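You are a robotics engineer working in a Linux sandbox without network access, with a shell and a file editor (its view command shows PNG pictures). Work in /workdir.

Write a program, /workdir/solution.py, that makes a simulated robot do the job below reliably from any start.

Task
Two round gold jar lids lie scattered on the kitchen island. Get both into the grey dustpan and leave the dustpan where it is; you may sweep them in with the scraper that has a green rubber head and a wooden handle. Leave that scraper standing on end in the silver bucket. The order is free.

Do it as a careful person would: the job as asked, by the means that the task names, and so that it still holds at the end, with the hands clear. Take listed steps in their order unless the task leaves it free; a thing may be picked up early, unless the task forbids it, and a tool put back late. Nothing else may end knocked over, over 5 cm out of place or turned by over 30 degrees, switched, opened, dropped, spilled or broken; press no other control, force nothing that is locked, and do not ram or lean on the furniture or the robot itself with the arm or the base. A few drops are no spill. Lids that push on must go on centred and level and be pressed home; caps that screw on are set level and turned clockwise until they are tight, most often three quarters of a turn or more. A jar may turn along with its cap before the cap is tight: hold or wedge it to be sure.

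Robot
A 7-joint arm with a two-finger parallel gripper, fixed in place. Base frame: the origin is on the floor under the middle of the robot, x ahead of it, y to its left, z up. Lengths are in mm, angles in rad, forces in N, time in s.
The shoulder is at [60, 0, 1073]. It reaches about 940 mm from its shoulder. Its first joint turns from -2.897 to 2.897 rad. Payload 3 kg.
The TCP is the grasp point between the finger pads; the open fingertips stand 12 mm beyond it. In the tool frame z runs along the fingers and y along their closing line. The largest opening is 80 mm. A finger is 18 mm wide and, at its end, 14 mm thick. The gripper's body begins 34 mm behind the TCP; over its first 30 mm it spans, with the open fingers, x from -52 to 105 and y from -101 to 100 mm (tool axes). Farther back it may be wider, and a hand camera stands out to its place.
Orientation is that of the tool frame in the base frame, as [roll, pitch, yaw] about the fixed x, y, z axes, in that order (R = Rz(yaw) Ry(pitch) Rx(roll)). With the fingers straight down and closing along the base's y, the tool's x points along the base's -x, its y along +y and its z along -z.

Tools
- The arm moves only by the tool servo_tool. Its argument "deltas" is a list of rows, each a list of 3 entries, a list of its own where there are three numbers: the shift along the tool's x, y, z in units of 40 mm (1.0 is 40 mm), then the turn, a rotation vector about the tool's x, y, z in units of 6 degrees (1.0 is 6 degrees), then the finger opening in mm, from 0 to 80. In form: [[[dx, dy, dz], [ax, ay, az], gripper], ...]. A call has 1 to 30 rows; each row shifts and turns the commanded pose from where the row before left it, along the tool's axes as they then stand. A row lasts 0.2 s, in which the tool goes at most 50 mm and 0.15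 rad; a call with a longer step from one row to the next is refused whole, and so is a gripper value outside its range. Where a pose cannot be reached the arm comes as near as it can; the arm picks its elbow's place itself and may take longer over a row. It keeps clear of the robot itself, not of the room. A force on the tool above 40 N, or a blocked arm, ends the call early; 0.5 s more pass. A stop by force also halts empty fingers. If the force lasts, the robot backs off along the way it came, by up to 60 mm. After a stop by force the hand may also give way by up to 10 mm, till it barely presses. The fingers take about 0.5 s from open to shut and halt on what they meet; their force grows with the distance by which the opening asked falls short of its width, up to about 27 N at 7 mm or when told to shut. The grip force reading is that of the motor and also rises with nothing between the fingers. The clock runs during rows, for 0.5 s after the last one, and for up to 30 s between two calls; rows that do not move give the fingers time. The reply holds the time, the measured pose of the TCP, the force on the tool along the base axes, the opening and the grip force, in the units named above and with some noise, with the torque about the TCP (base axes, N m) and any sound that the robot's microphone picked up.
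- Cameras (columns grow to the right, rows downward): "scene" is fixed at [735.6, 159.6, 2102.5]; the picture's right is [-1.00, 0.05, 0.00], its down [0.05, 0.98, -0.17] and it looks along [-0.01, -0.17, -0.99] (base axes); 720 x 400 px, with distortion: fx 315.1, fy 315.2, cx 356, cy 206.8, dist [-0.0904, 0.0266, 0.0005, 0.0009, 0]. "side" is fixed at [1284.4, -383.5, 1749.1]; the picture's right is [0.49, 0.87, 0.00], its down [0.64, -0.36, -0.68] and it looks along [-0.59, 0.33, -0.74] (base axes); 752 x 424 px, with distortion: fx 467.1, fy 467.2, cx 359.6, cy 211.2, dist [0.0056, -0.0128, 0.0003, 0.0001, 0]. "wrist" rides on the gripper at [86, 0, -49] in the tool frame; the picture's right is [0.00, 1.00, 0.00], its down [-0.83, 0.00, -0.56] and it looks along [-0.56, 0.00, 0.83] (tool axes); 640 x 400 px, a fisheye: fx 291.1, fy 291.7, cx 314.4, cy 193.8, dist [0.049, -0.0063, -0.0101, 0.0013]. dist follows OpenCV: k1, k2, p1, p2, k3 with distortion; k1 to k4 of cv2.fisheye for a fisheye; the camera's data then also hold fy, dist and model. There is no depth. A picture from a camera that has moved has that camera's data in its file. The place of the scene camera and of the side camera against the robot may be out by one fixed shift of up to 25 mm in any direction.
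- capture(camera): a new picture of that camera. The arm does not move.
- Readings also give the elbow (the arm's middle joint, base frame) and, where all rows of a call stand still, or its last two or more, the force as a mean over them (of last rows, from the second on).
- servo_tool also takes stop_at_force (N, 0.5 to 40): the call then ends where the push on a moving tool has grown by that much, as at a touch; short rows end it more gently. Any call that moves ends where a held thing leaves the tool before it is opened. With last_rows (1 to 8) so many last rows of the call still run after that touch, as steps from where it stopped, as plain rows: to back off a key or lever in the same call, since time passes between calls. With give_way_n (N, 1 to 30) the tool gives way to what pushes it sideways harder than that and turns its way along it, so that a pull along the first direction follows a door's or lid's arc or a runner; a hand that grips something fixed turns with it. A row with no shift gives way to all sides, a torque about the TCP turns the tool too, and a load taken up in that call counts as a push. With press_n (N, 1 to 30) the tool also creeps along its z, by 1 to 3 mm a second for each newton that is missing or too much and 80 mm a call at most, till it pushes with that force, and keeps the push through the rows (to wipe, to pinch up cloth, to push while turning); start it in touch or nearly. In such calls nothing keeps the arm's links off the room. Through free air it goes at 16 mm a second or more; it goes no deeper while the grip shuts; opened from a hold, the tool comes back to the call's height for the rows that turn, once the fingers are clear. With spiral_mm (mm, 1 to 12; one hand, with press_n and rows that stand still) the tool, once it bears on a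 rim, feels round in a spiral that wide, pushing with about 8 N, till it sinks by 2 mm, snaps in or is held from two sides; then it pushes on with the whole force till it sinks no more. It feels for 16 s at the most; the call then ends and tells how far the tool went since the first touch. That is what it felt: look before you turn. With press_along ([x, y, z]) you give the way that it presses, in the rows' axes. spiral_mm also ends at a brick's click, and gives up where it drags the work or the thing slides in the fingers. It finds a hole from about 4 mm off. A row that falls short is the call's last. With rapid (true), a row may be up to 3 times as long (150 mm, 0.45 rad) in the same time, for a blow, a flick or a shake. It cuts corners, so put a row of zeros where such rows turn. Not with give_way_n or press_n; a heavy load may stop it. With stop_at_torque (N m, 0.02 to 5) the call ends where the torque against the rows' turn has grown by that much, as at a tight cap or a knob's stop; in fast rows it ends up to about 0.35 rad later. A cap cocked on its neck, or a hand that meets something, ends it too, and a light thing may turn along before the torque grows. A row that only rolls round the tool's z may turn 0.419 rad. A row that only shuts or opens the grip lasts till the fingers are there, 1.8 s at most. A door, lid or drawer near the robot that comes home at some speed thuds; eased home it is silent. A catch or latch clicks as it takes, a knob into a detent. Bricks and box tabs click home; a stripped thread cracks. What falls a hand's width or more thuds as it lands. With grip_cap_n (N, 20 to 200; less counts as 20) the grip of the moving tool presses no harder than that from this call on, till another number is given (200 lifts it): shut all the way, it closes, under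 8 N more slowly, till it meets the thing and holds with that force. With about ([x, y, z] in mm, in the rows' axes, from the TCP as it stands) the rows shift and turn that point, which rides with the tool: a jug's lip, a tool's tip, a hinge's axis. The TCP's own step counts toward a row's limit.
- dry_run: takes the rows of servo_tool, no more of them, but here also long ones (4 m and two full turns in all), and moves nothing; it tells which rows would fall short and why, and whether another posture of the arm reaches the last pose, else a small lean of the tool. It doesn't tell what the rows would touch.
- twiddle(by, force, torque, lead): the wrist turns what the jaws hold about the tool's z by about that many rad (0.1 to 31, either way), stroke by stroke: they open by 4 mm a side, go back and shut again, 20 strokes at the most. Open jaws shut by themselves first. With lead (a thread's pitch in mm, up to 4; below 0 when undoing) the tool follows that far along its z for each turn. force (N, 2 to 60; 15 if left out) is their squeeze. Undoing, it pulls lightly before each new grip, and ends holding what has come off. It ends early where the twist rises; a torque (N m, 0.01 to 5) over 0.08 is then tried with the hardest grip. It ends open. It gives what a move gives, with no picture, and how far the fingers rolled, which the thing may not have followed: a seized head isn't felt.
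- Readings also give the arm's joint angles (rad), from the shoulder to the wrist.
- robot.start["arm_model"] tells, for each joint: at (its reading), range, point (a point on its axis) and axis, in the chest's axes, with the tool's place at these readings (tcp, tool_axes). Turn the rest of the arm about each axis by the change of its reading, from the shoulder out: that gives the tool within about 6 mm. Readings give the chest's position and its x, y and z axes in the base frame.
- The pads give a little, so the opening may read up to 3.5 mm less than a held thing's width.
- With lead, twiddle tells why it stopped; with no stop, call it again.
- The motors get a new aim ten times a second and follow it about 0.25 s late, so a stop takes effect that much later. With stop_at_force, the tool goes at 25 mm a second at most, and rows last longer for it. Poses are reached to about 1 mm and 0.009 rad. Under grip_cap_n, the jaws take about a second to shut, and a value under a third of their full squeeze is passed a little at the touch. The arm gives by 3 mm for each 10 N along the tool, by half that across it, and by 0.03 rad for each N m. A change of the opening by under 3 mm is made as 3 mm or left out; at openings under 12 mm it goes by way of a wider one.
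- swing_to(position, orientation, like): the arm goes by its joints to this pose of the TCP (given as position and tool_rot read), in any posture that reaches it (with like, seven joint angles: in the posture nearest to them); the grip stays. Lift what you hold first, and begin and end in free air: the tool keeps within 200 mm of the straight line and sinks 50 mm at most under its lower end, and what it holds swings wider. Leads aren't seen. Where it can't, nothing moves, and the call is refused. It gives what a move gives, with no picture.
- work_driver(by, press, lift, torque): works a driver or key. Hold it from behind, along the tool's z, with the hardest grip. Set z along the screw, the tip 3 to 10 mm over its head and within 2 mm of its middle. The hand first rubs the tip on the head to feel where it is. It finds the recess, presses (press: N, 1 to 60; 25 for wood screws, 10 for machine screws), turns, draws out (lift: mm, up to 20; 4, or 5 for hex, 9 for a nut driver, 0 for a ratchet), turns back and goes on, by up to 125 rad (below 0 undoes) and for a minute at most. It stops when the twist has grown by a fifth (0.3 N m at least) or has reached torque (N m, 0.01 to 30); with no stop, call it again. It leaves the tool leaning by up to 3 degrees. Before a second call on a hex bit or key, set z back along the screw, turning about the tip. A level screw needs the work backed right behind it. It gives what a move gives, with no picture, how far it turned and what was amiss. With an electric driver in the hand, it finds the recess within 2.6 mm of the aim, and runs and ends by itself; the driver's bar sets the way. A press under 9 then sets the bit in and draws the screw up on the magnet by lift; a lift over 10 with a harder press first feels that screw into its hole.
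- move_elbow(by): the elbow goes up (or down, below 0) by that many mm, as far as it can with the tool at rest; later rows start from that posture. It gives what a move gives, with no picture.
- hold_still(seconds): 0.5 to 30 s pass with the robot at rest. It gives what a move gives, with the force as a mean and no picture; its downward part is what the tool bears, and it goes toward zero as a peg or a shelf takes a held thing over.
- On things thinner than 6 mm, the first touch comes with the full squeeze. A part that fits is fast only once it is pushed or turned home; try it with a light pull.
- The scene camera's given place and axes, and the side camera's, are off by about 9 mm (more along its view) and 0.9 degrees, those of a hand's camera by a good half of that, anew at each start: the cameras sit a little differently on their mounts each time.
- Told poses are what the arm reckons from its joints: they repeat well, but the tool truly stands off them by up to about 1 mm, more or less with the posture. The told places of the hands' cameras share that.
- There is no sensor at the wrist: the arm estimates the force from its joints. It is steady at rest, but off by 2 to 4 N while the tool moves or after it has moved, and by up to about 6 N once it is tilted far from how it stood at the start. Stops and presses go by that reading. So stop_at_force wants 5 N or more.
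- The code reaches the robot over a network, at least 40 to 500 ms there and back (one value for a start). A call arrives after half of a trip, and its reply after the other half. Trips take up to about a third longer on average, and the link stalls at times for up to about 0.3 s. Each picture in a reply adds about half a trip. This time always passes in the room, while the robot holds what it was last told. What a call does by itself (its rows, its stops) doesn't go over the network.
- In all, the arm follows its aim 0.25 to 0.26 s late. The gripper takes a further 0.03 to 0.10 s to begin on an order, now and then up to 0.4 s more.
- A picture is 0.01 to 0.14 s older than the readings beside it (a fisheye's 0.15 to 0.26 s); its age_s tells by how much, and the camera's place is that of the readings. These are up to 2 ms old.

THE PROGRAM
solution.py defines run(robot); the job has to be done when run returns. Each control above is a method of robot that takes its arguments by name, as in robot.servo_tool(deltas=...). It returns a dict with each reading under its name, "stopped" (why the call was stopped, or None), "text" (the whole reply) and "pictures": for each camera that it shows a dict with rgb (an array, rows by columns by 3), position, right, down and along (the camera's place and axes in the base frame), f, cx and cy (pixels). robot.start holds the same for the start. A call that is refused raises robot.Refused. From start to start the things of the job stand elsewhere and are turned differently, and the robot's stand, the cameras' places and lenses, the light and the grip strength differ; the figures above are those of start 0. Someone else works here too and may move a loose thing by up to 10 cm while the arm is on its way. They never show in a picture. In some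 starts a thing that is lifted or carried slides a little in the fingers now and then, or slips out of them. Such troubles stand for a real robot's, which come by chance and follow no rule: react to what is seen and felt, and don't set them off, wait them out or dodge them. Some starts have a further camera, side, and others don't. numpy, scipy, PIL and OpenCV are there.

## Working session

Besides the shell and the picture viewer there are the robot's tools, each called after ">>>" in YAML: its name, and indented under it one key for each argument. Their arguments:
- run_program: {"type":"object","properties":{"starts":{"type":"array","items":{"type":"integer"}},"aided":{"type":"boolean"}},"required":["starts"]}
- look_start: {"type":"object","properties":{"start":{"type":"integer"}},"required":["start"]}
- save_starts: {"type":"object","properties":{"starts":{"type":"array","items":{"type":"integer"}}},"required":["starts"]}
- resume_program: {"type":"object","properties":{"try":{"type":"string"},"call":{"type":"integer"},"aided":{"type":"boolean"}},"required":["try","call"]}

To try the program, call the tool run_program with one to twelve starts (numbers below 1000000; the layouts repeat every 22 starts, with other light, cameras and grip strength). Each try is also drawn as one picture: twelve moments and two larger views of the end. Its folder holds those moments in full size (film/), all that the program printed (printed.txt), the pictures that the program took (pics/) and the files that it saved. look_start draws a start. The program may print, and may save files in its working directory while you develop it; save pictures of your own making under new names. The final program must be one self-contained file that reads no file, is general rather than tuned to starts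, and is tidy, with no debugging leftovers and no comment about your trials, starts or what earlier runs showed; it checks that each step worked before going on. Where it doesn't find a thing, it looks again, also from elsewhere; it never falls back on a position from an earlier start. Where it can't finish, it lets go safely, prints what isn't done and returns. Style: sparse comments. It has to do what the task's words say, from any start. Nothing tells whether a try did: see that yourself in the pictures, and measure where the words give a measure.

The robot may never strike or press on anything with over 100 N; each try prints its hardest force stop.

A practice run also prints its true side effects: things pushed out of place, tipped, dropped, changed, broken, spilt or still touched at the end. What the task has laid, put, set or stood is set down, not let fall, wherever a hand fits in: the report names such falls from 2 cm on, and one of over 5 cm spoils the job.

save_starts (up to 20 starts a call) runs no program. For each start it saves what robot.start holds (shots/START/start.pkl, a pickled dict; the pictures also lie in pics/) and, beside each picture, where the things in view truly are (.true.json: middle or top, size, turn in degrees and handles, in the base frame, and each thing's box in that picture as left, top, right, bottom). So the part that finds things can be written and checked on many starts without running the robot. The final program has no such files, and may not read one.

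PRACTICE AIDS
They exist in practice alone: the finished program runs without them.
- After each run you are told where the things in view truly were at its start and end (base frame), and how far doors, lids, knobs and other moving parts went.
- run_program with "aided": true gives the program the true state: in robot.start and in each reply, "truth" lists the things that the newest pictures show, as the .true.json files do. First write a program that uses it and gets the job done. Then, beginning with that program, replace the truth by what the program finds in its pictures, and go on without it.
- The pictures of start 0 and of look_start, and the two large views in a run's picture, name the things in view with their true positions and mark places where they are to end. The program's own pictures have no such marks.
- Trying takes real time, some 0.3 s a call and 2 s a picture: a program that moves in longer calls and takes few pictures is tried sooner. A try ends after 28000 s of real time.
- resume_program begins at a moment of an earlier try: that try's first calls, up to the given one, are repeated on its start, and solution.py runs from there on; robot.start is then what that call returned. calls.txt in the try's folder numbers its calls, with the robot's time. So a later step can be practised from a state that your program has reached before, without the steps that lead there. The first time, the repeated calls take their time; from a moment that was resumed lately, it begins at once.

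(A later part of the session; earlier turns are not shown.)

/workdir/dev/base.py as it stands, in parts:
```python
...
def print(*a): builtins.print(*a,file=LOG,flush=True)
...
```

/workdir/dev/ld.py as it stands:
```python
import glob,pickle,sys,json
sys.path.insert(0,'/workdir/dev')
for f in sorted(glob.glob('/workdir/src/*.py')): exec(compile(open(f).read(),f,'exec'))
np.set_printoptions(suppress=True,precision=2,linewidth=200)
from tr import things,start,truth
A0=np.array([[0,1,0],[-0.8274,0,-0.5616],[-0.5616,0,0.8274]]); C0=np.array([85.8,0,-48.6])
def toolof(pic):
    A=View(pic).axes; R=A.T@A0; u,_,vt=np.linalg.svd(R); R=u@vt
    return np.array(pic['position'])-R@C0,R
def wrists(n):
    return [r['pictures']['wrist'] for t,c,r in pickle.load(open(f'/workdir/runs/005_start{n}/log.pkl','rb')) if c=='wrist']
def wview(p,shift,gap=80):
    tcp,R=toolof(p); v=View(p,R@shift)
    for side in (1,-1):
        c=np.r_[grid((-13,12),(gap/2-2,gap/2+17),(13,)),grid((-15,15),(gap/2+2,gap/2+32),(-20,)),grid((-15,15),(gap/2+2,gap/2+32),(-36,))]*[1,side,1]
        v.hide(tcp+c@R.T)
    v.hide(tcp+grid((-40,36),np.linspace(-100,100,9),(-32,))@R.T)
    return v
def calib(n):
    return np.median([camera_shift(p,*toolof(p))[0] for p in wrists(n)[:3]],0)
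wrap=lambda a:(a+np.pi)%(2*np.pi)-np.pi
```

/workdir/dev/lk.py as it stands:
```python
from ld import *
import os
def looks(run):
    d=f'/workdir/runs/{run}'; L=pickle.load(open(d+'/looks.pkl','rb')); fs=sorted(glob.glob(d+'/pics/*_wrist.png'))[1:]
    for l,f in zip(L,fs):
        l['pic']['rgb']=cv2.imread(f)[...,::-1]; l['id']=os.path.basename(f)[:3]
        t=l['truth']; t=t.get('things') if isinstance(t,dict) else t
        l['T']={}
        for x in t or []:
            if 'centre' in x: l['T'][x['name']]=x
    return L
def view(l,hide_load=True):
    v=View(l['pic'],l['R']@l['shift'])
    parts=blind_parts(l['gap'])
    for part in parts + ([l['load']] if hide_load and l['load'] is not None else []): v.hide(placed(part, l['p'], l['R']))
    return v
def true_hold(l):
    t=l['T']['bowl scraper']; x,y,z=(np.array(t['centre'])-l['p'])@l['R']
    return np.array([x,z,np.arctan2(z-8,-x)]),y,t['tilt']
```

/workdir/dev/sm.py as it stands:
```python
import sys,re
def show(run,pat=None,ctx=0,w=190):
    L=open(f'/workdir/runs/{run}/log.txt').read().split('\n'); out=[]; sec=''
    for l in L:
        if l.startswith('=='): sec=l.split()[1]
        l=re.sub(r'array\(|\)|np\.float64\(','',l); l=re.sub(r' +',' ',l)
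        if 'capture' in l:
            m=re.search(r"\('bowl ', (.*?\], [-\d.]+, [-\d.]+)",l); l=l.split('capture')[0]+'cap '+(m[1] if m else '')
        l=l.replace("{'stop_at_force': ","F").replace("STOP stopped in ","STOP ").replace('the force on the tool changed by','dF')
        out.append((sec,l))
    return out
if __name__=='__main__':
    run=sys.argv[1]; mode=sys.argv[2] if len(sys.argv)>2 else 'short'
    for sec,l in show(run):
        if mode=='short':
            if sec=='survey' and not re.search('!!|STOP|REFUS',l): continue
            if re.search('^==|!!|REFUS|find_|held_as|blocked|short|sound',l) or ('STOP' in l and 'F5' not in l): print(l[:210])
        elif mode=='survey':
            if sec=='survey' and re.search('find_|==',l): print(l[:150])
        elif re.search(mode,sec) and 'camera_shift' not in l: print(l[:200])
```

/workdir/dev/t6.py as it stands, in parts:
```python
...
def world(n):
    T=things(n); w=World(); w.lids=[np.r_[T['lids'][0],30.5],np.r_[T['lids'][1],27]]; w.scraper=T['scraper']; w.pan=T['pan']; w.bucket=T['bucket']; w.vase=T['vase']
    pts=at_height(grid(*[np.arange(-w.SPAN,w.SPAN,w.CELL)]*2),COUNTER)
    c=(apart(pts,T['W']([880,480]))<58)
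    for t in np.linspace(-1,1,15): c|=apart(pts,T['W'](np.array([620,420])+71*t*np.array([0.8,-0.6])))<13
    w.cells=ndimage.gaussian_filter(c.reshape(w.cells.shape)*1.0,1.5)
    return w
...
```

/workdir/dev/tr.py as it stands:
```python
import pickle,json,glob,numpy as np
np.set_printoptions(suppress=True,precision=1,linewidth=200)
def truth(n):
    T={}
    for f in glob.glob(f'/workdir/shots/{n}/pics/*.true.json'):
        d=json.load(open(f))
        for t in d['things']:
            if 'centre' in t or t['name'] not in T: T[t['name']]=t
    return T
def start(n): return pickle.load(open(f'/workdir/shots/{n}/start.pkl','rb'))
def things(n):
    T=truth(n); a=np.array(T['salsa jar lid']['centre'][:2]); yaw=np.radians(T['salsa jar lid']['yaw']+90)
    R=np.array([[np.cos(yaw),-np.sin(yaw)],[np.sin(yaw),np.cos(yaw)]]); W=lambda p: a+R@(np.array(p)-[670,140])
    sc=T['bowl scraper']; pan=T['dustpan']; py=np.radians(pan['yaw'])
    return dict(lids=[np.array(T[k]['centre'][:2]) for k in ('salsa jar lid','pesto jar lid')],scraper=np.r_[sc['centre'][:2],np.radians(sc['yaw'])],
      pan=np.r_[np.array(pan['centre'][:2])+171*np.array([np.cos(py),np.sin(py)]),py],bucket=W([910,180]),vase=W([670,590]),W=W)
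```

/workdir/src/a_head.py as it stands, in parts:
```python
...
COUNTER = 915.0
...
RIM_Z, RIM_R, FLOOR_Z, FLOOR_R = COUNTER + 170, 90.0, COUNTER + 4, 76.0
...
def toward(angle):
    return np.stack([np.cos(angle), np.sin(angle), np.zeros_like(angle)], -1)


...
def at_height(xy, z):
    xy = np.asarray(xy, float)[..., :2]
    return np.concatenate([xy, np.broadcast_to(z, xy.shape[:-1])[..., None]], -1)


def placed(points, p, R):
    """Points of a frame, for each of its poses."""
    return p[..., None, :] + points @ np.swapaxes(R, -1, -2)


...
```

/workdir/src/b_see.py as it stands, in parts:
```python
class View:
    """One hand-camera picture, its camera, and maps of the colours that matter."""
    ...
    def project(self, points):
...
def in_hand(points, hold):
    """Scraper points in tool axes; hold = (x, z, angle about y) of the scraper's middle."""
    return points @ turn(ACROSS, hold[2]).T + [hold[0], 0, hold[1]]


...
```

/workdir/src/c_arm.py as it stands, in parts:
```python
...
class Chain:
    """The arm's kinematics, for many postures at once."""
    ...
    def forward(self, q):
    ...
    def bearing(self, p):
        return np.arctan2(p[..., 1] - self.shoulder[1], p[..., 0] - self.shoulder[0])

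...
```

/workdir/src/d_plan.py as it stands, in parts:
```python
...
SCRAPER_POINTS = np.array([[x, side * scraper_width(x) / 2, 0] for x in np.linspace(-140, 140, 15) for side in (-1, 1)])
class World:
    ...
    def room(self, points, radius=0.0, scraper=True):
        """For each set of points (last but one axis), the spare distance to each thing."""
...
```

View /workdir/runs/011_start4/film.png

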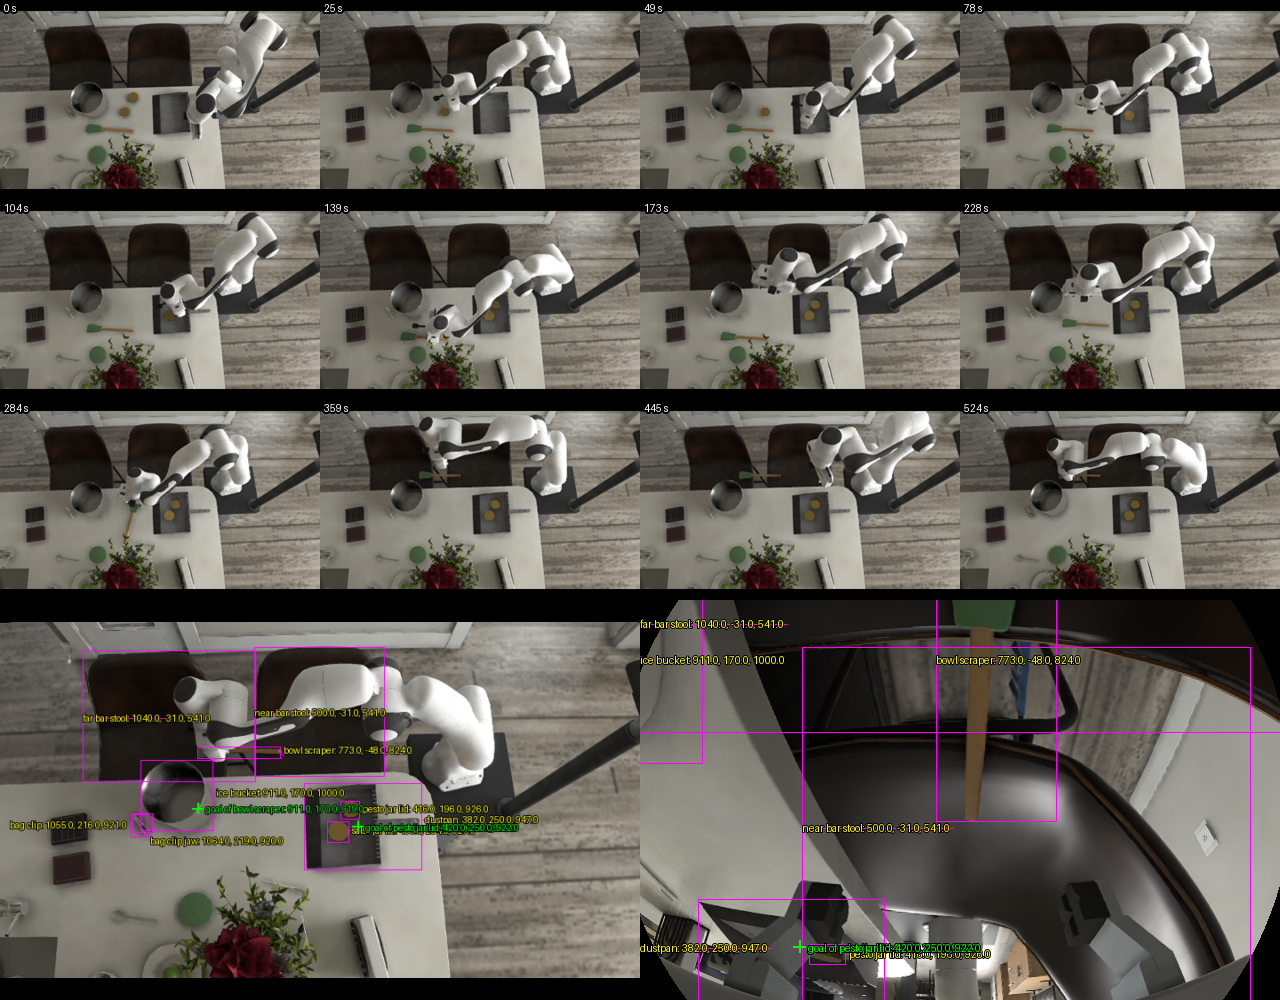

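```bash
cd /workdir && for r in 010_start2 011_start5 011_start6; do echo "#### $r"; python dev/sm.py $r '.' | grep -B4 "left the tool" | cut -c1-150; done
```

```text
#### 010_start2
 #37 swing 0 t 78.4 p [569.1, 201.4, 968.3] F [1.1, 1.0, 0.9] gap 52.8 q [ 0.35 0.25 0.03 1.97 -0.02 1.17 -3.15] 
 #38 cap [851.0, 348.0, 919.0], 176.0, 0
 find_pan [[551.68, 320.58, 0.01], 0.67]
 best {'yaw': 2.76, 'cost': 4.03} [458.24 340.56 936.11]
 #39 swing 0 t 82.5 p [573.8, 342.5, 967.9] F [-0.4, 0.3, 0.3] gap 0.0 q [ 0.48 0.4 0.07 1.78 0.19 1.13 -2.31] STOP the held thing left the tool; the 
--
 #99 servo 13 F6} t 216.8 p [644.3, 294.5, 933.3] F [-1.1, 1.2, 2.3] gap 80.0 q [ 0.48 0.4 -0. 1.94 -0.17 0.63 0.66] 
 #100 servo 7 F5} t 218.9 p [644.5, 294.7, 929.2] F [-1.6, 0.9, 2.8] gap 80.0 q [ 0.48 0.41 -0. 1.94 -0.17 0.62 0.66] STOP row 7: dF as much as was as
 #101 servo 1 {} t 219.8 p [644.4, 294.8, 930.6] F [-1.7, 1.7, 0.7] gap 80.0 q [ 0.48 0.41 -0. 1.94 -0.17 0.62 0.66] 
 #102 servo 3 {} t 221.2 p [644.4, 294.8, 930.6] F [-1.7, 1.6, 0.7] gap 48.1 q [ 0.48 0.41 -0. 1.94 -0.17 0.62 0.66] 
 #103 servo 8 {} t 222.6 p [644.4, 294.8, 962.4] F [-1.0, 2.1, -2.6] gap 0.0 q [ 0.48 0.36 0. 1.93 -0.16 0.68 0.65] STOP row 4: the held thing left th
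--
 #115 servo 12 F6} t 242.7 p [643.8, 294.6, 934.6] F [-0.2, 1.8, 0.2] gap 80.0 q [ 0.49 0.4 -0.01 1.94 -0.16 0.63 0.66] 
 #116 servo 8 F5} t 244.7 p [642.5, 294.5, 929.0] F [0.2, 2.5, 1.0] gap 80.0 q [ 0.49 0.41 -0.01 1.94 -0.17 0.62 0.67] STOP row 7: dF as much as was a
 #117 servo 1 {} t 245.6 p [642.8, 294.6, 930.9] F [0.4, 2.3, -0.4] gap 80.0 q [ 0.49 0.41 -0.01 1.94 -0.17 0.63 0.67] 
 #118 servo 3 {} t 247.1 p [642.8, 294.6, 930.8] F [0.5, 2.4, -0.3] gap 48.3 q [ 0.49 0.41 -0.01 1.94 -0.17 0.63 0.67] 
 #119 servo 8 {} t 248.6 p [642.5, 294.6, 969.3] F [-1.4, 2.0, -0.8] gap 0.0 q [ 0.49 0.34 -0. 1.93 -0.15 0.7 0.64] STOP row 5: the held thing left th
#### 011_start5
 held_as [-97.79 30.84 0.2 ]
 #77 cap [756.0, 357.0, 983.0], 176.0, 0
 find_held [[-98.21, 32.93, 0.21], 16067.36]
 #78 swing 0 t 167.1 p [586.5, 357.5, 1006.6] F [0.2, 1.6, -1.2] gap 47.8 q [ 0.58 0.26 0.05 1.95 -0.2 0.79 0.83] 
 #79 swing 0 t 168.6 p [518.4, 340.2, 1009.6] F [-0.4, 0.3, -1.5] gap 0.0 q [ 0.6 0.07 0.07 2.2 -0.21 0.73 0.9 ] STOP the held thing left the tool; th
--
 #104 servo 12 F6} t 228.5 p [585.3, 342.7, 935.2] F [-1.7, 0.4, -0.2] gap 36.7 q [ 0.55 0.39 0.03 1.9 -0.02 0.85 -2.53] 
 #105 servo 9 F5} t 230.6 p [585.2, 342.8, 926.8] F [-0.3, 0.5, 0.1] gap 36.7 q [ 0.55 0.4 0.04 1.91 -0.03 0.83 -2.53] STOP row 8: dF as much as was a
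 #106 servo 1 {} t 231.4 p [585.3, 342.8, 929.1] F [-1.7, -0.1, -2.1] gap 36.7 q [ 0.55 0.4 0.04 1.91 -0.03 0.84 -2.53] 
 #107 servo 3 {} t 232.8 p [585.3, 342.7, 929.3] F [-2.1, -1.2, -1.1] gap 15.3 q [ 0.55 0.4 0.04 1.9 -0.03 0.84 -2.53] 
 #108 servo 8 {} t 235.0 p [585.1, 343.9, 993.4] F [-0.6, 1.6, -1.1] gap 0.0 q [ 0.53 0.31 0.05 1.85 -0.02 0.97 -2.53] STOP row 8: the held thing left
--
 #121 servo 12 F6} t 269.6 p [614.3, 343.9, 935.8] F [-0.4, -0.4, 0.0] gap 36.7 q [ 0.57 0.39 -0. 1.94 -0.18 0.64 -2.43] 
 #122 servo 9 F5} t 272.0 p [614.3, 344.4, 928.5] F [-1.1, 1.6, 0.6] gap 36.7 q [ 0.57 0.41 -0. 1.94 -0.18 0.63 -2.43] STOP row 9: dF as much as was a
 #123 servo 1 {} t 272.8 p [614.5, 344.4, 930.8] F [-0.2, 0.5, -0.2] gap 36.7 q [ 0.57 0.4 -0. 1.94 -0.18 0.63 -2.43] 
 #124 servo 3 {} t 274.2 p [614.3, 344.3, 930.3] F [-0.9, -0.2, 2.5] gap 15.3 q [ 0.57 0.41 -0. 1.95 -0.18 0.63 -2.43] 
 #125 servo 9 {} t 276.5 p [613.5, 342.9, 995.1] F [-0.4, 1.2, -1.1] gap 0.0 q [ 0.56 0.3 0.02 1.91 -0.17 0.76 -2.45] STOP row 9: the held thing left 
--
 #164 servo 12 F6} t 364.5 p [634.7, 341.8, 934.2] F [0.5, 2.2, 1.0] gap 36.9 q [ 0.53 0.51 0.01 1.72 -0. 0.92 0.56] 
 #165 servo 9 F5} t 366.8 p [635.1, 341.9, 926.7] F [0.1, 1.8, 0.9] gap 36.9 q [ 0.53 0.52 0.01 1.71 -0. 0.91 0.56] STOP row 9: dF as much as was aske
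 #166 servo 1 {} t 367.6 p [635.0, 342.1, 929.2] F [-0.5, 1.8, -1.1] gap 36.9 q [ 0.53 0.52 0.01 1.71 -0. 0.92 0.56] 
 #167 servo 3 {} t 368.9 p [634.9, 342.0, 929.1] F [-0.5, 1.7, -1.0] gap 15.6 q [ 0.53 0.52 0.01 1.71 -0. 0.92 0.56] 
 #168 servo 8 {} t 371.2 p [634.0, 343.0, 987.4] F [-1.3, 1.2, -0.4] gap 0.0 q [ 0.53 0.44 0.01 1.68 -0.01 1.02 0.57] STOP row 8: the held thing left 
#### 011_start6
 #116 servo 8 {} t 251.5 p [239.3, 716.3, 994.3] F [-0.2, 1.4, 1.2] gap 51.9 q [ 1.33 0.59 0.03 1.46 -0.19 0.95 0.89] 
 held_as [-108.91 34.22 0.2 ]
 #117 cap [342.0, 761.0, 919.0], -140.0, 0
 find_held [[-114.23, 98.7 , 0.64], -2544.6]
 #118 swing 0 t 254.6 p [238.9, 716.4, 994.0] F [0.6, -0.2, 0.8] gap 0.0 q [ 1.33 0.59 0.03 1.46 -0.19 0.96 0.88] STOP the held thing left the tool; t
```

```bash
cd /workdir && echo '### 20'; python dev/sm.py 011_start20 'stand_in|let_go' | cut -c1-170; echo '### 6';  python dev/sm.py 011_start6 '.' | grep -B5 -A1 "arm was stopped" | cut -c1-230 | head -12; grep -h find_bucket <(for r in 8 5 6 14; do python dev/sm.py 011_start$r stand_in; done)
```

```text
### 20
== stand_in_bucket []
 #76 swing 0 t 186.2 p [648.8, 110.2, 994.2] F [-0.9, -0.6, 3.5] gap 79.9 q [ 0.13 0.2 0.02 2.04 0.24 0.84 -1.32] 
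 best {'along': 100.0, 'flip': 3.14, 'tilt': 0.2, 'gap': 66.05, 'cost': 0.45} [649.05 109.8 929.35]
 #77 cap [678.0, 210.0, 919.0], -105.0, 0
 find_scraper [[677.86, 207.01, 4.45], 0.85]
 #78 servo 1 {} t 188.5 p [651.6, 108.4, 994.5] F [-2.5, 0.5, 1.7] gap 79.9 q [ 0.13 0.21 0.01 2.03 0.24 0.84 -1.32] 
 final {'along': 100.0, 'flip': 3.14, 'tilt': 0.2, 'gap': 66.05, 'cost': 0.45} [651.46 108.91 929.35]
 #79 servo 3 {} t 190.3 p [651.6, 108.5, 994.6] F [-2.7, 0.7, 1.7] gap 65.9 q [ 0.13 0.21 0.01 2.03 0.24 0.84 -1.32] 
 #80 servo 12 F6} t 193.6 p [651.8, 109.7, 936.2] F [-0.2, 1.7, 1.3] gap 65.9 q [ 0.13 0.29 0.03 2.07 0.26 0.71 -1.35] 
 #81 servo 9 F5} t 195.8 p [652.0, 108.6, 928.9] F [-1.2, 0.4, 1.6] gap 65.9 q [ 0.12 0.31 0.03 2.07 0.27 0.69 -1.36] STOP row 7: dF as much as was asked; the commanded p
 #82 servo 1 {} t 196.9 p [652.0, 108.9, 931.6] F [0.2, 0.6, -0.9] gap 65.9 q [ 0.12 0.3 0.03 2.08 0.27 0.7 -1.36] 
 #83 servo 3 {} t 198.6 p [652.1, 108.9, 931.4] F [0.3, 0.5, -0.9] gap 48.5 q [ 0.12 0.3 0.03 2.07 0.27 0.7 -1.36] 
 #84 servo 8 {} t 201.0 p [651.5, 108.6, 993.5] F [1.9, 1.7, -1.0] gap 48.5 q [ 0.12 0.21 0.02 2.03 0.24 0.84 -1.32] 
 held_as [-97.05 31.81 0.2 ]
 #85 cap [678.0, 210.0, 983.0], -105.0, 0
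 find_held [[-100.98, 33.03, 0.2 ], 16603.72]
 #86 swing 0 t 206.8 p [717.5, 80.3, 1256.8] F [-1.8, 2.5, 0.8] gap 48.1 q [ 0.02 0.12 -0.08 1.64 0.88 1.18 0.12] 
 #87 swing 0 t 209.8 p [768.1, -29.2, 1387.0] F [-2.3, 1.1, 1.0] gap 48.1 q [-0.22 0.16 -0.03 1.52 1.54 1.1 1.48] 
 best {'cost': 0.61} [ 822.72 33.63 1231.57]
 #88 cap [839.0, 43.0, 1339.0], -136.0, 147
 find_held [[-40.95, 110.03, 1.11], 14659.29]
 find_bucket [[898.53, 121.78], 0.0]
!! Failed in approach the bucket is not seen where it stood
!! Failed in stand_in_bucket the bucket is not seen where it stood
== let_go []
 #89 swing 0 t 215.1 p [683.4, 90.4, 1316.0] F [-1.0, 0.6, 2.9] gap 48.1 q [-0.11 0.03 0.04 1.62 0.86 1.27 0.14] 
 #90 swing 0 t 218.0 p [592.2, 98.2, 1264.8] F [-0.9, 1.9, 1.6] gap 48.1 q [-0.02 -0.1 0.12 1.71 0.2 1.46 -1.21] 
 #91 swing 0 t 219.9 p [651.5, 109.0, 994.6] F [-0.1, 1.8, 2.0] gap 47.7 q [ 0.12 0.21 0.02 2.03 0.24 0.84 -1.32] 
 #92 servo 11 F6} t 223.0 p [651.5, 108.5, 941.3] F [0.0, 0.9, 2.4] gap 47.7 q [ 0.12 0.28 0.03 2.07 0.27 0.72 -1.36] 
 #93 servo 14 F5} t 225.4 p [651.2, 108.1, 932.7] F [-0.3, 1.5, 3.1] gap 47.7 q [ 0.12 0.3 0.04 2.08 0.27 0.7 -1.36] STOP row 7: dF as much as was asked; the commanded po
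 #94 servo 3 {} t 227.1 p [651.2, 108.1, 932.7] F [0.1, 1.3, 2.7] gap 61.4 q [ 0.12 0.3 0.04 2.08 0.27 0.7 -1.36] 
 #95 servo 7 F10} t 230.4 p [651.0, 108.9, 994.6] F [1.0, 0.6, 1.0] gap 61.4 q [ 0.12 0.2 0.03 2.04 0.24 0.83 -1.32] 
 #96 servo 3 {} t 232.1 p [651.0, 108.9, 994.8] F [0.9, 0.6, 1.4] gap 79.5 q [ 0.11 0.2 0.03 2.04 0.24 0.83 -1.32] 
== stand_in_bucket []
 #102 swing 0 t 247.5 p [648.9, 106.5, 994.1] F [-1.1, 1.3, 2.6] gap 79.5 q [ 0.21 0.2 -0.08 2.03 0.28 0.86 -1.4 ] 
 best {'along': 100.0, 'flip': 3.14, 'tilt': 0.2, 'gap': 66.05, 'cost': 3.27} [648.95 106.27 929.35]
 #103 cap [673.0, 208.0, 919.0], -102.0, 0
 find_scraper [[672.77, 203.79, 4.5 ], 0.83]
 #104 servo 1 {} t 249.6 p [651.4, 104.3, 995.0] F [-2.0, 1.8, 2.0] gap 79.5 q [ 0.21 0.21 -0.08 2.03 0.27 0.85 -1.4 ] 
 final {'along': 100.0, 'flip': 3.14, 'tilt': 0.2, 'gap': 66.05, 'cost': 3.25} [651.31 104.5 929.35]
 #105 servo 3 {} t 251.3 p [651.3, 104.3, 995.2] F [-0.9, 1.8, 1.9] gap 65.5 q [ 0.21 0.21 -0.08 2.03 0.27 0.85 -1.39] 
 #106 servo 12 F6} t 254.8 p [651.5, 104.7, 936.0] F [1.1, 1.8, 2.5] gap 65.5 q [ 0.15 0.3 -0.01 2.06 0.28 0.74 -1.43] 
 #107 servo 9 F5} t 257.1 p [651.5, 104.6, 928.8] F [-0.3, 1.6, 4.1] gap 65.5 q [ 0.15 0.31 -0. 2.06 0.28 0.72 -1.43] STOP row 7: dF as much as was asked; the commanded p
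 #108 servo 1 {} t 258.3 p [651.9, 104.6, 931.0] F [0.5, 1.1, 2.5] gap 65.5 q [ 0.14 0.31 -0. 2.06 0.28 0.72 -1.43] 
 #109 servo 3 {} t 259.9 p [651.9, 104.6, 930.8] F [0.7, 1.1, 2.6] gap 48.5 q [ 0.14 0.31 -0. 2.06 0.28 0.73 -1.43] 
 #110 servo 8 {} t 262.5 p [650.7, 104.0, 994.9] F [0.2, 1.8, -1.0] gap 48.5 q [ 0.14 0.2 -0.01 2.03 0.26 0.85 -1.39] 
 held_as [-97.1 31.21 0.2 ]
 #111 cap [673.0, 207.0, 984.0], -102.0, 1
 find_held [[-100.97, 33.01, 0.2 ], 16501.8]
 #112 swing 0 t 268.3 p [720.3, 74.0, 1258.9] F [-0.8, 0.1, 0.6] gap 48.5 q [-0.02 0.12 -0.05 1.63 0.87 1.18 0.09] 
 #113 swing 0 t 271.3 p [772.5, -37.5, 1387.8] F [-3.2, 0.5, 0.8] gap 48.5 q [-0.24 0.18 -0.02 1.5 1.54 1.1 1.49] 
 best {'cost': 0.6} [ 827.35 24.13 1231.56]
 #114 cap [842.0, 37.0, 1337.0], -134.0, 147
 find_held [[-43.29, 109.95, 1.1 ], 16129.69]
 find_bucket [[904.42, 111.13], 0.0]
 #115 swing 0 t 277.1 p [739.1, 82.7, 1345.4] F [-2.3, -1.0, 0.7] gap 48.5 q [-0.09 0.12 0.05 1.49 0.87 1.1 0.2 ] 
 #116 swing 0 t 280.2 p [705.0, 142.7, 1339.2] F [-0.8, -0.2, 0.2] gap 48.5 q [ 0.11 0.07 0.06 1.48 0.21 1.11 -1.1 ] 
 #117 swing 0 t 283.3 p [680.0, 182.5, 1392.6] F [-0.7, 0.6, -1.4] gap 48.5 q [ 0.33 0.01 0.06 1.46 -0.45 1.11 -2.41] 
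 best {'cost': 1.48} [ 787.02 153.77 1243.67]
 #118 cap [715.0, 170.0, 1285.0], 156.0, 102
 find_held [[-43.29, 111.95, 1.12], 15469.13]
 find_bucket [[923.21, 113.49], 0.64]
 #119 servo 1 {} t 286.1 p [679.6, 181.7, 1394.7] F [-0.6, 1.1, -0.2] gap 48.5 q [ 0.33 0.02 0.06 1.44 -0.43 1.13 -2.43] 
 final {'cost': 1.49} [ 786.86 153.82 1245.6 ]
 #120 servo 25 F6} t 292.0 p [796.3, 150.8, 1375.3] F [-2.4, -0.2, -1.1] gap 48.5 q [ 0.26 0.41 0.03 0.96 -0.38 1.18 -2.56] 
 #121 servo 20 F6} t 296.9 p [816.9, 145.4, 1278.9] F [0.2, 0.4, 0.1] gap 48.5 q [ 0.23 0.37 0.02 1.26 -0.41 0.92 -2.48] 
 #122 servo 20 F6} t 301.7 p [841.1, 139.0, 1187.5] F [-1.3, -0.1, 0.4] gap 48.5 q [ 0.26 0.45 -0.05 1.38 -0.42 0.72 -2.43] 
 #123 servo 8 F6} t 304.2 p [804.2, 149.0, 1182.7] F [0.7, -1.0, -0.8] gap 48.5 q [ 0.3 0.32 -0.08 1.59 -0.53 0.63 -2.31] 
 #124 servo 27 F5} t 309.2 p [809.9, 147.0, 1158.2] F [-1.0, 1.3, 0.6] gap 48.5 q [ 0.3 0.35 -0.09 1.61 -0.56 0.58 -2.28] STOP row 21: dF as much as was asked; the comman
 #125 cap [855.0, 132.0, 1054.0], 158.0, 107
 #126 servo 3 {} t 311.9 p [809.9, 147.1, 1158.2] F [-0.8, 1.3, 0.1] gap 79.9 q [ 0.3 0.35 -0.09 1.61 -0.56 0.58 -2.28] 
 #127 cap [855.0, 132.0, 1054.0], 158.0, 107
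 #128 servo 10 {} t 315.7 p [786.7, 154.1, 1245.7] F [-0.4, 1.8, -2.3] gap 79.9 q [ 0.3 0.25 -0.04 1.54 -0.49 0.76 -2.37] 
### 6
== survey []
 REFUSED swing_to it found no way there; nothing moved
 #1 servo 13 {} t 1.9 p [-8.1, 408.2, 1285.0] F [-0.6, -0.3, 1.0] gap 80.1 q [ 1.18 -0.48 0.41 1.96 0.18 1.62 1.39] ["out of reach, approached as far as the arm can: row 4 (row 4: the arm would meet t
!! Failed in survey the arm was stopped on its way
!! Failed in survey the arm was stopped on its way
== let_go []
 find_bucket [[ 786.06, -216.21], 0.25]
 find_bucket [[ 790.22, -213.19], 0.11]
 find_bucket [[914.18, 214.49], 0.08]
 find_bucket [[900.52, 213.34], 0.03]
 find_bucket [[518.68, 769.68], 0.06]
 find_bucket [[527.18, 768.7 ], 0.09]
 find_bucket [[ 783.89, -213.06], 0.58]
```

```bash
cd /workdir/dev && cat > t15.py <<'EOF'
from lk import *
from t6 import world
w=world(20); w.lids=[]; w.scraper=None; ch=Chain(start(20)); hold=np.array([-100.98,33.03,0.2])
q=np.linspace([0.12,0.21,0.02,2.03,0.24,0.84,-1.32],[0.02,0.12,-0.08,1.64,0.88,1.18,0.12],11); p,R,_,_=ch.forward(q); L=placed(in_hand(SCRAPER_POINTS,hold),p,R)
print(np.c_[p,L[:,0],w.room(L)[:,1]].round())
ims=[]
for run in ('011_start8','011_start5','011_start6','011_start14'):
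    T=things(int(run.split('start')[1]))
    for l in looks(run):
        if l['load'] is not None and l['p'][2]>1300:
            v=view(l,False); im=np.ascontiguousarray(l['pic']['rgb'][...,::-1])
            for u in v.project(at_height(T['bucket'],RIM_Z)+88.5*toward(np.arange(36)*np.pi/18)): cv2.circle(im,tuple(int(x) for x in u),1,(0,0,255),-1)
            ims.append(im)
print(len(ims)); ims=(ims+[ims[0]*0]*6)[:6]; cv2.imwrite('m1.png',np.vstack([np.hstack(ims[k:k+2]) for k in (0,2,4)]))
EOF
python t15.py
```

```text
[[ 652.  106.  993.  725.  341.  980.  139.]
 [ 662.  103. 1014.  778.  320. 1013.  111.]
 [ 672.  101. 1036.  826.  292. 1046.   71.]
 [ 681.   98. 1060.  866.  259. 1077.   28.]
 [ 689.   96. 1085.  900.  221. 1105.    1.]
 [ 696.   94. 1110.  925.  182. 1130.   21.]
 [ 702.   92. 1137.  943.  143. 1151.   44.]
 [ 708.   90. 1165.  953.  106. 1169.   66.]
 [ 712.   88. 1194.  957.   72. 1183.   88.]
 [ 715.   86. 1225.  956.   44. 1195.  102.]
 [ 717.   84. 1256.  949.   21. 1204.  114.]]
7
```

View /workdir/dev/m1.png

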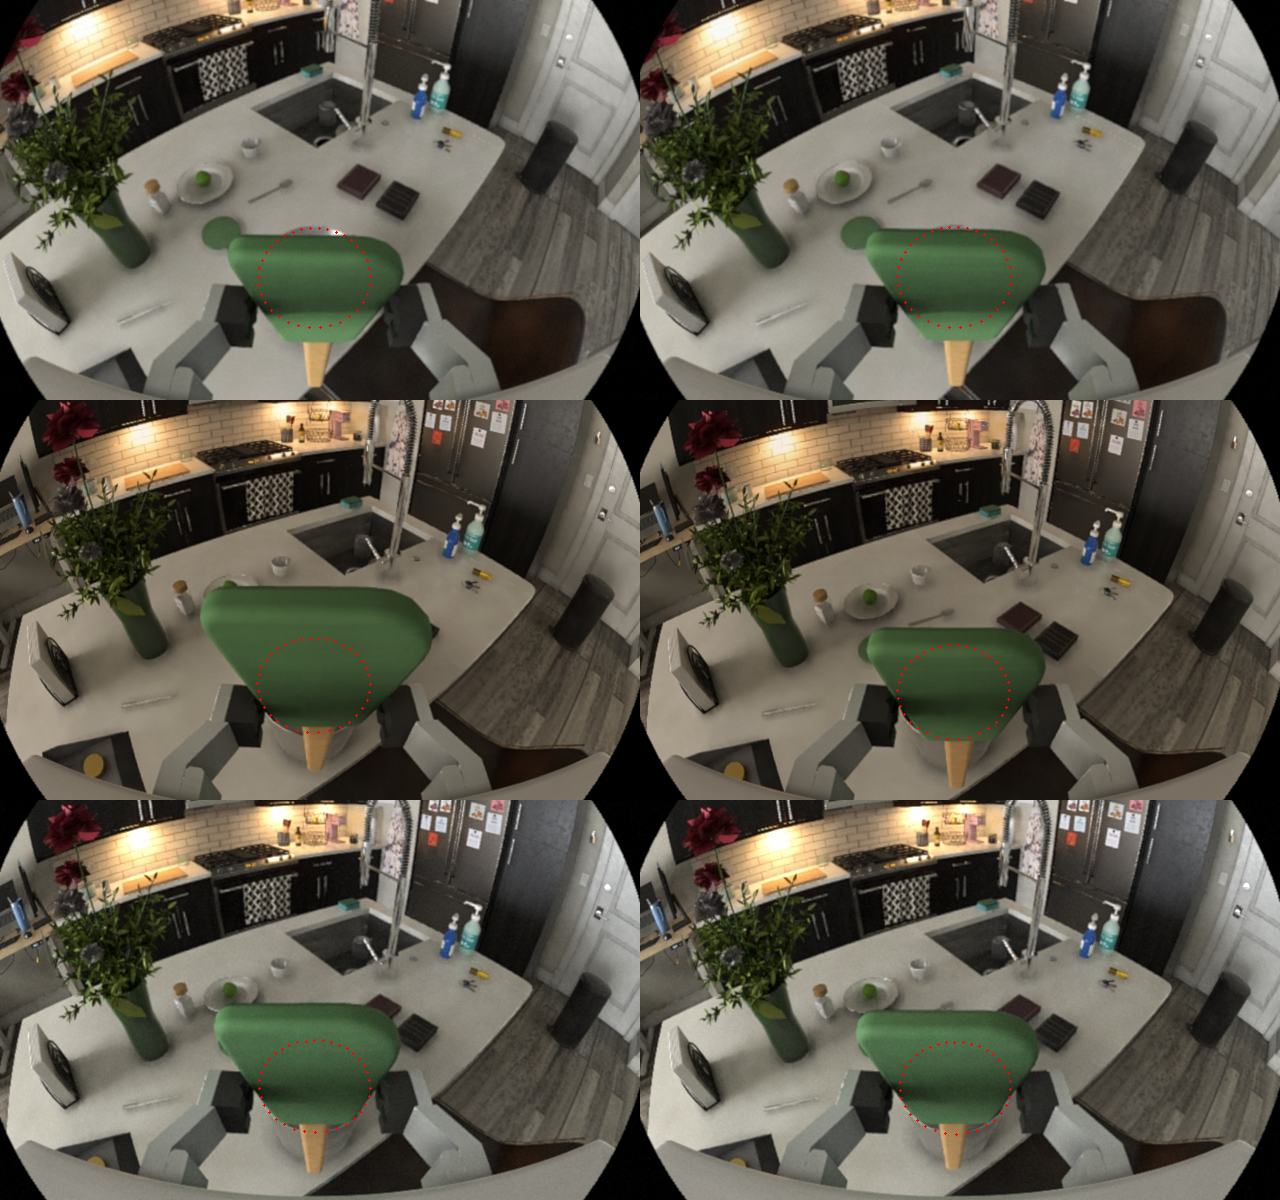

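```bash
cd /workdir && head -12 runs/011_start6/log.txt | cut -c1-420; grep -c REFUSED runs/011*/log.txt; grep -h -B1 -A1 REFUSED runs/011_start{8,4,5,20,14}/log.txt runs/010*/log.txt | cut -c1-200 | head -40; python - <<'EOF'
import sys; sys.path.insert(0,'dev')
from ld import *
for n in range(22):
    s=start(n); ch=Chain(s); sc=View(s['pictures']['scene']); b=ch.bearing(sc.place + sc.axes[2] * (COUNTER - sc.place[2]) / sc.axes[2, 2])
    print(n,np.round(s['position']),np.round(s['tool_rot'],2),np.array(s['joint angles']),round(b,2))
print(ch.limits)
EOF
```

```text
    camera_shift [ 1.5   0.41 -8.22]
== survey []
  REFUSED swing_to it found no way there; nothing moved
  #1 servo 13 {} t 1.9 p [-8.1, 408.2, 1285.0] F [-0.6, -0.3, 1.0] gap 80.1 q [ 1.18 -0.48  0.41  1.96  0.18  1.62  1.39]  ["out of reach, approached as far as the arm can: row 4 (row 4: the arm would meet the robot's body; short by 5.0 mm and 0.017 rad)"]
!! Failed in survey the arm was stopped on its way
!! Failed in survey the arm was stopped on its way
== let_go []
  #2 servo 3 {} t 3.2 p [-8.0, 408.1, 1285.2] F [-0.5, -0.1, 1.0] gap 80.1 q [ 1.18 -0.48  0.41  1.96  0.18  1.62  1.39]  
== survey []
  #3 swing 0  t 6.1 p [192.9, 378.0, 1300.3] F [-2.6, 1.9, 1.0] gap 80.1 q [ 1.25 -0.52 -0.01  2.02 -0.01  1.54  0.01]  
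  #4 capture [('salsa', [375.0, 573.0, 922.0], -45.0, 0), ('dustp', [93.0, 447.0, 947.0], 45.0, 0), ('pesto', [346.0, 672.0, 922.0], -45.0, 0), ('bowl ', [395.0, 897.0, 919.0], -148.0, 0), ('ice b', [516.0, 771.0, 919.0], -45.0, None)]
    camera_shift [ 0.93  0.72 -8.22]
runs/011_start14/log.txt:0
runs/011_start20/log.txt:0
runs/011_start4/log.txt:0
runs/011_start5/log.txt:0
runs/011_start6/log.txt:1
runs/011_start8/log.txt:0
  #84 swing 0  t 175.9 p [755.0, 191.8, 1333.9] F [-0.6, 1.7, -0.2] gap 48.5 q [ 0.14  0.3  -0.04  1.24  0.79  1.22  0.28]  
  REFUSED swing_to it found no way there; nothing moved
  #85 servo 30 {} t 182.7 p [847.6, 136.4, 1357.2] F [-1.7, 0.3, 0.6] gap 48.5 q [-0.04  0.56  0.03  1.01  1.37  1.14  1.35]  
--
  #114 swing 0  t 237.1 p [755.7, 191.4, 1332.9] F [0.5, 1.6, 0.1] gap 48.4 q [ 0.15  0.31 -0.05  1.23  0.79  1.23  0.27]  
  REFUSED swing_to it found no way there; nothing moved
  #115 servo 30 {} t 243.8 p [846.5, 135.9, 1357.4] F [-0.8, 0.4, 1.2] gap 48.4 q [-0.03  0.55  0.02  1.02  1.37  1.14  1.35]  
--
== survey []
  REFUSED swing_to it found no way there; nothing moved
  #1 servo 13 {} t 1.9 p [-7.8, 407.5, 1285.4] F [-0.9, 0.0, 1.2] gap 80.1 q [ 1.18 -0.48  0.41  1.96  0.18  1.62  1.39]  ["out of reach, approached as far as the arm can: row 4 (row 4: the arm would 
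0 [ 310. -292. 1299.] [ 3.1  0.  -3.1] [-0.4 -0.5 -0.3  2.  -0.2  1.7 -0.7] -0.07
1 [ 358.  389. 1218.] [-3.1  0.  -3.1] [ 0.9 -0.2  0.   1.9  0.   1.4  0.9] 0.21
2 [ 415.   30. 1243.] [ 3.1  0.  -3.1] [ 0.  -0.6  0.   2.2  0.   1.5  0.1] 0.45
3 [ 403.  -23. 1190.] [ 3.1  0.  -3.1] [-0.  -0.7 -0.   2.4 -0.   1.4 -0. ] 0.41
4 [ 368.  347. 1226.] [3.1 0.  3.1] [ 0.8 -0.3  0.   2.   0.   1.4  0.8] 0.34
5 [ 242.  334. 1212.] [-3.1  0.  -3.1] [ 1.1 -0.6 -0.   2.3 -0.   1.4  1.1] 0.54
6 [ -40.  408. 1281.] [ 3.1  0.  -3.1] [ 1.2 -0.5  0.5  1.9  0.2  1.6  1.6] 1.23
7 [ 268.  296. 1273.] [-3.1 -0.   3.1] [ 0.8 -0.6  0.1  2.1  0.1  1.6  0.9] 0.56
8 [ 360. -326. 1191.] [-3.1  0.  -3.1] [-0.2 -0.4 -0.5  2.1 -0.2  1.4 -0.6] 0.04
9 [ 381.  339. 1250.] [-3.1  0.  -3.1] [ 0.8 -0.3  0.   1.9  0.   1.5  0.8] 0.49
10 [ 383.  347. 1210.] [-3.1 -0.  -3.1] [ 0.8 -0.3  0.   2.   0.   1.4  0.8] 0.36
11 [ 380. -117. 1280.] [ 3.1  0.  -3.1] [-0.2 -0.7 -0.1  2.1 -0.1  1.7 -0.3] 0.25
12 [  -1.  485. 1286.] [-3.1 -0.  -3.1] [ 1.1 -0.2  0.5  1.7  0.1  1.6  1.6] 1.32
13 [ 492.  261. 1194.] [-3.1  0.   3.1] [ 0.5 -0.2  0.   2.   0.   1.4  0.5] 0.47
14 [ 363. -230. 1277.] [-3.1  0.   3.1] [-0.5 -0.5 -0.1  2.1 -0.1  1.6 -0.6] 0.03
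15 [ 339. -306. 1199.] [3.1 0.  3.1] [-0.4 -0.5 -0.3  2.2 -0.1  1.4 -0.7] 0.02
16 [ 502.    2. 1198.] [-3.1  0.   3.1] [ 0.  -0.4  0.   2.1  0.   1.4  0. ] 0.43
17 [ 520.   58. 1214.] [ 3.1  0.  -3.1] [ 0.1 -0.3  0.   2.   0.   1.4  0.1] 0.15
18 [ 460.  148. 1244.] [ 3.1  0.  -3.1] [ 0.3 -0.4  0.1  2.   0.   1.5  0.3] 0.42
19 [ 244.  485. 1273.] [-3.1  0.   3.1] [ 1.2 -0.1  0.   1.7  0.   1.6  1.2] 0.59
20 [ 339.  260. 1276.] [-3.1  0.   3.1] [ 0.6 -0.5  0.1  2.1  0.   1.6  0.7] 0.35
21 [ 437. -191. 1201.] [-3.1 -0.  -3.1] [-0.4 -0.4 -0.   2.2 -0.   1.4 -0.5] 0.45
[[-2.9 -1.7 -2.9  0.1 -2.9 -0.6 -3.6]
 [ 2.9  1.7  2.9  3.   2.9  3.1  2.1]]
```

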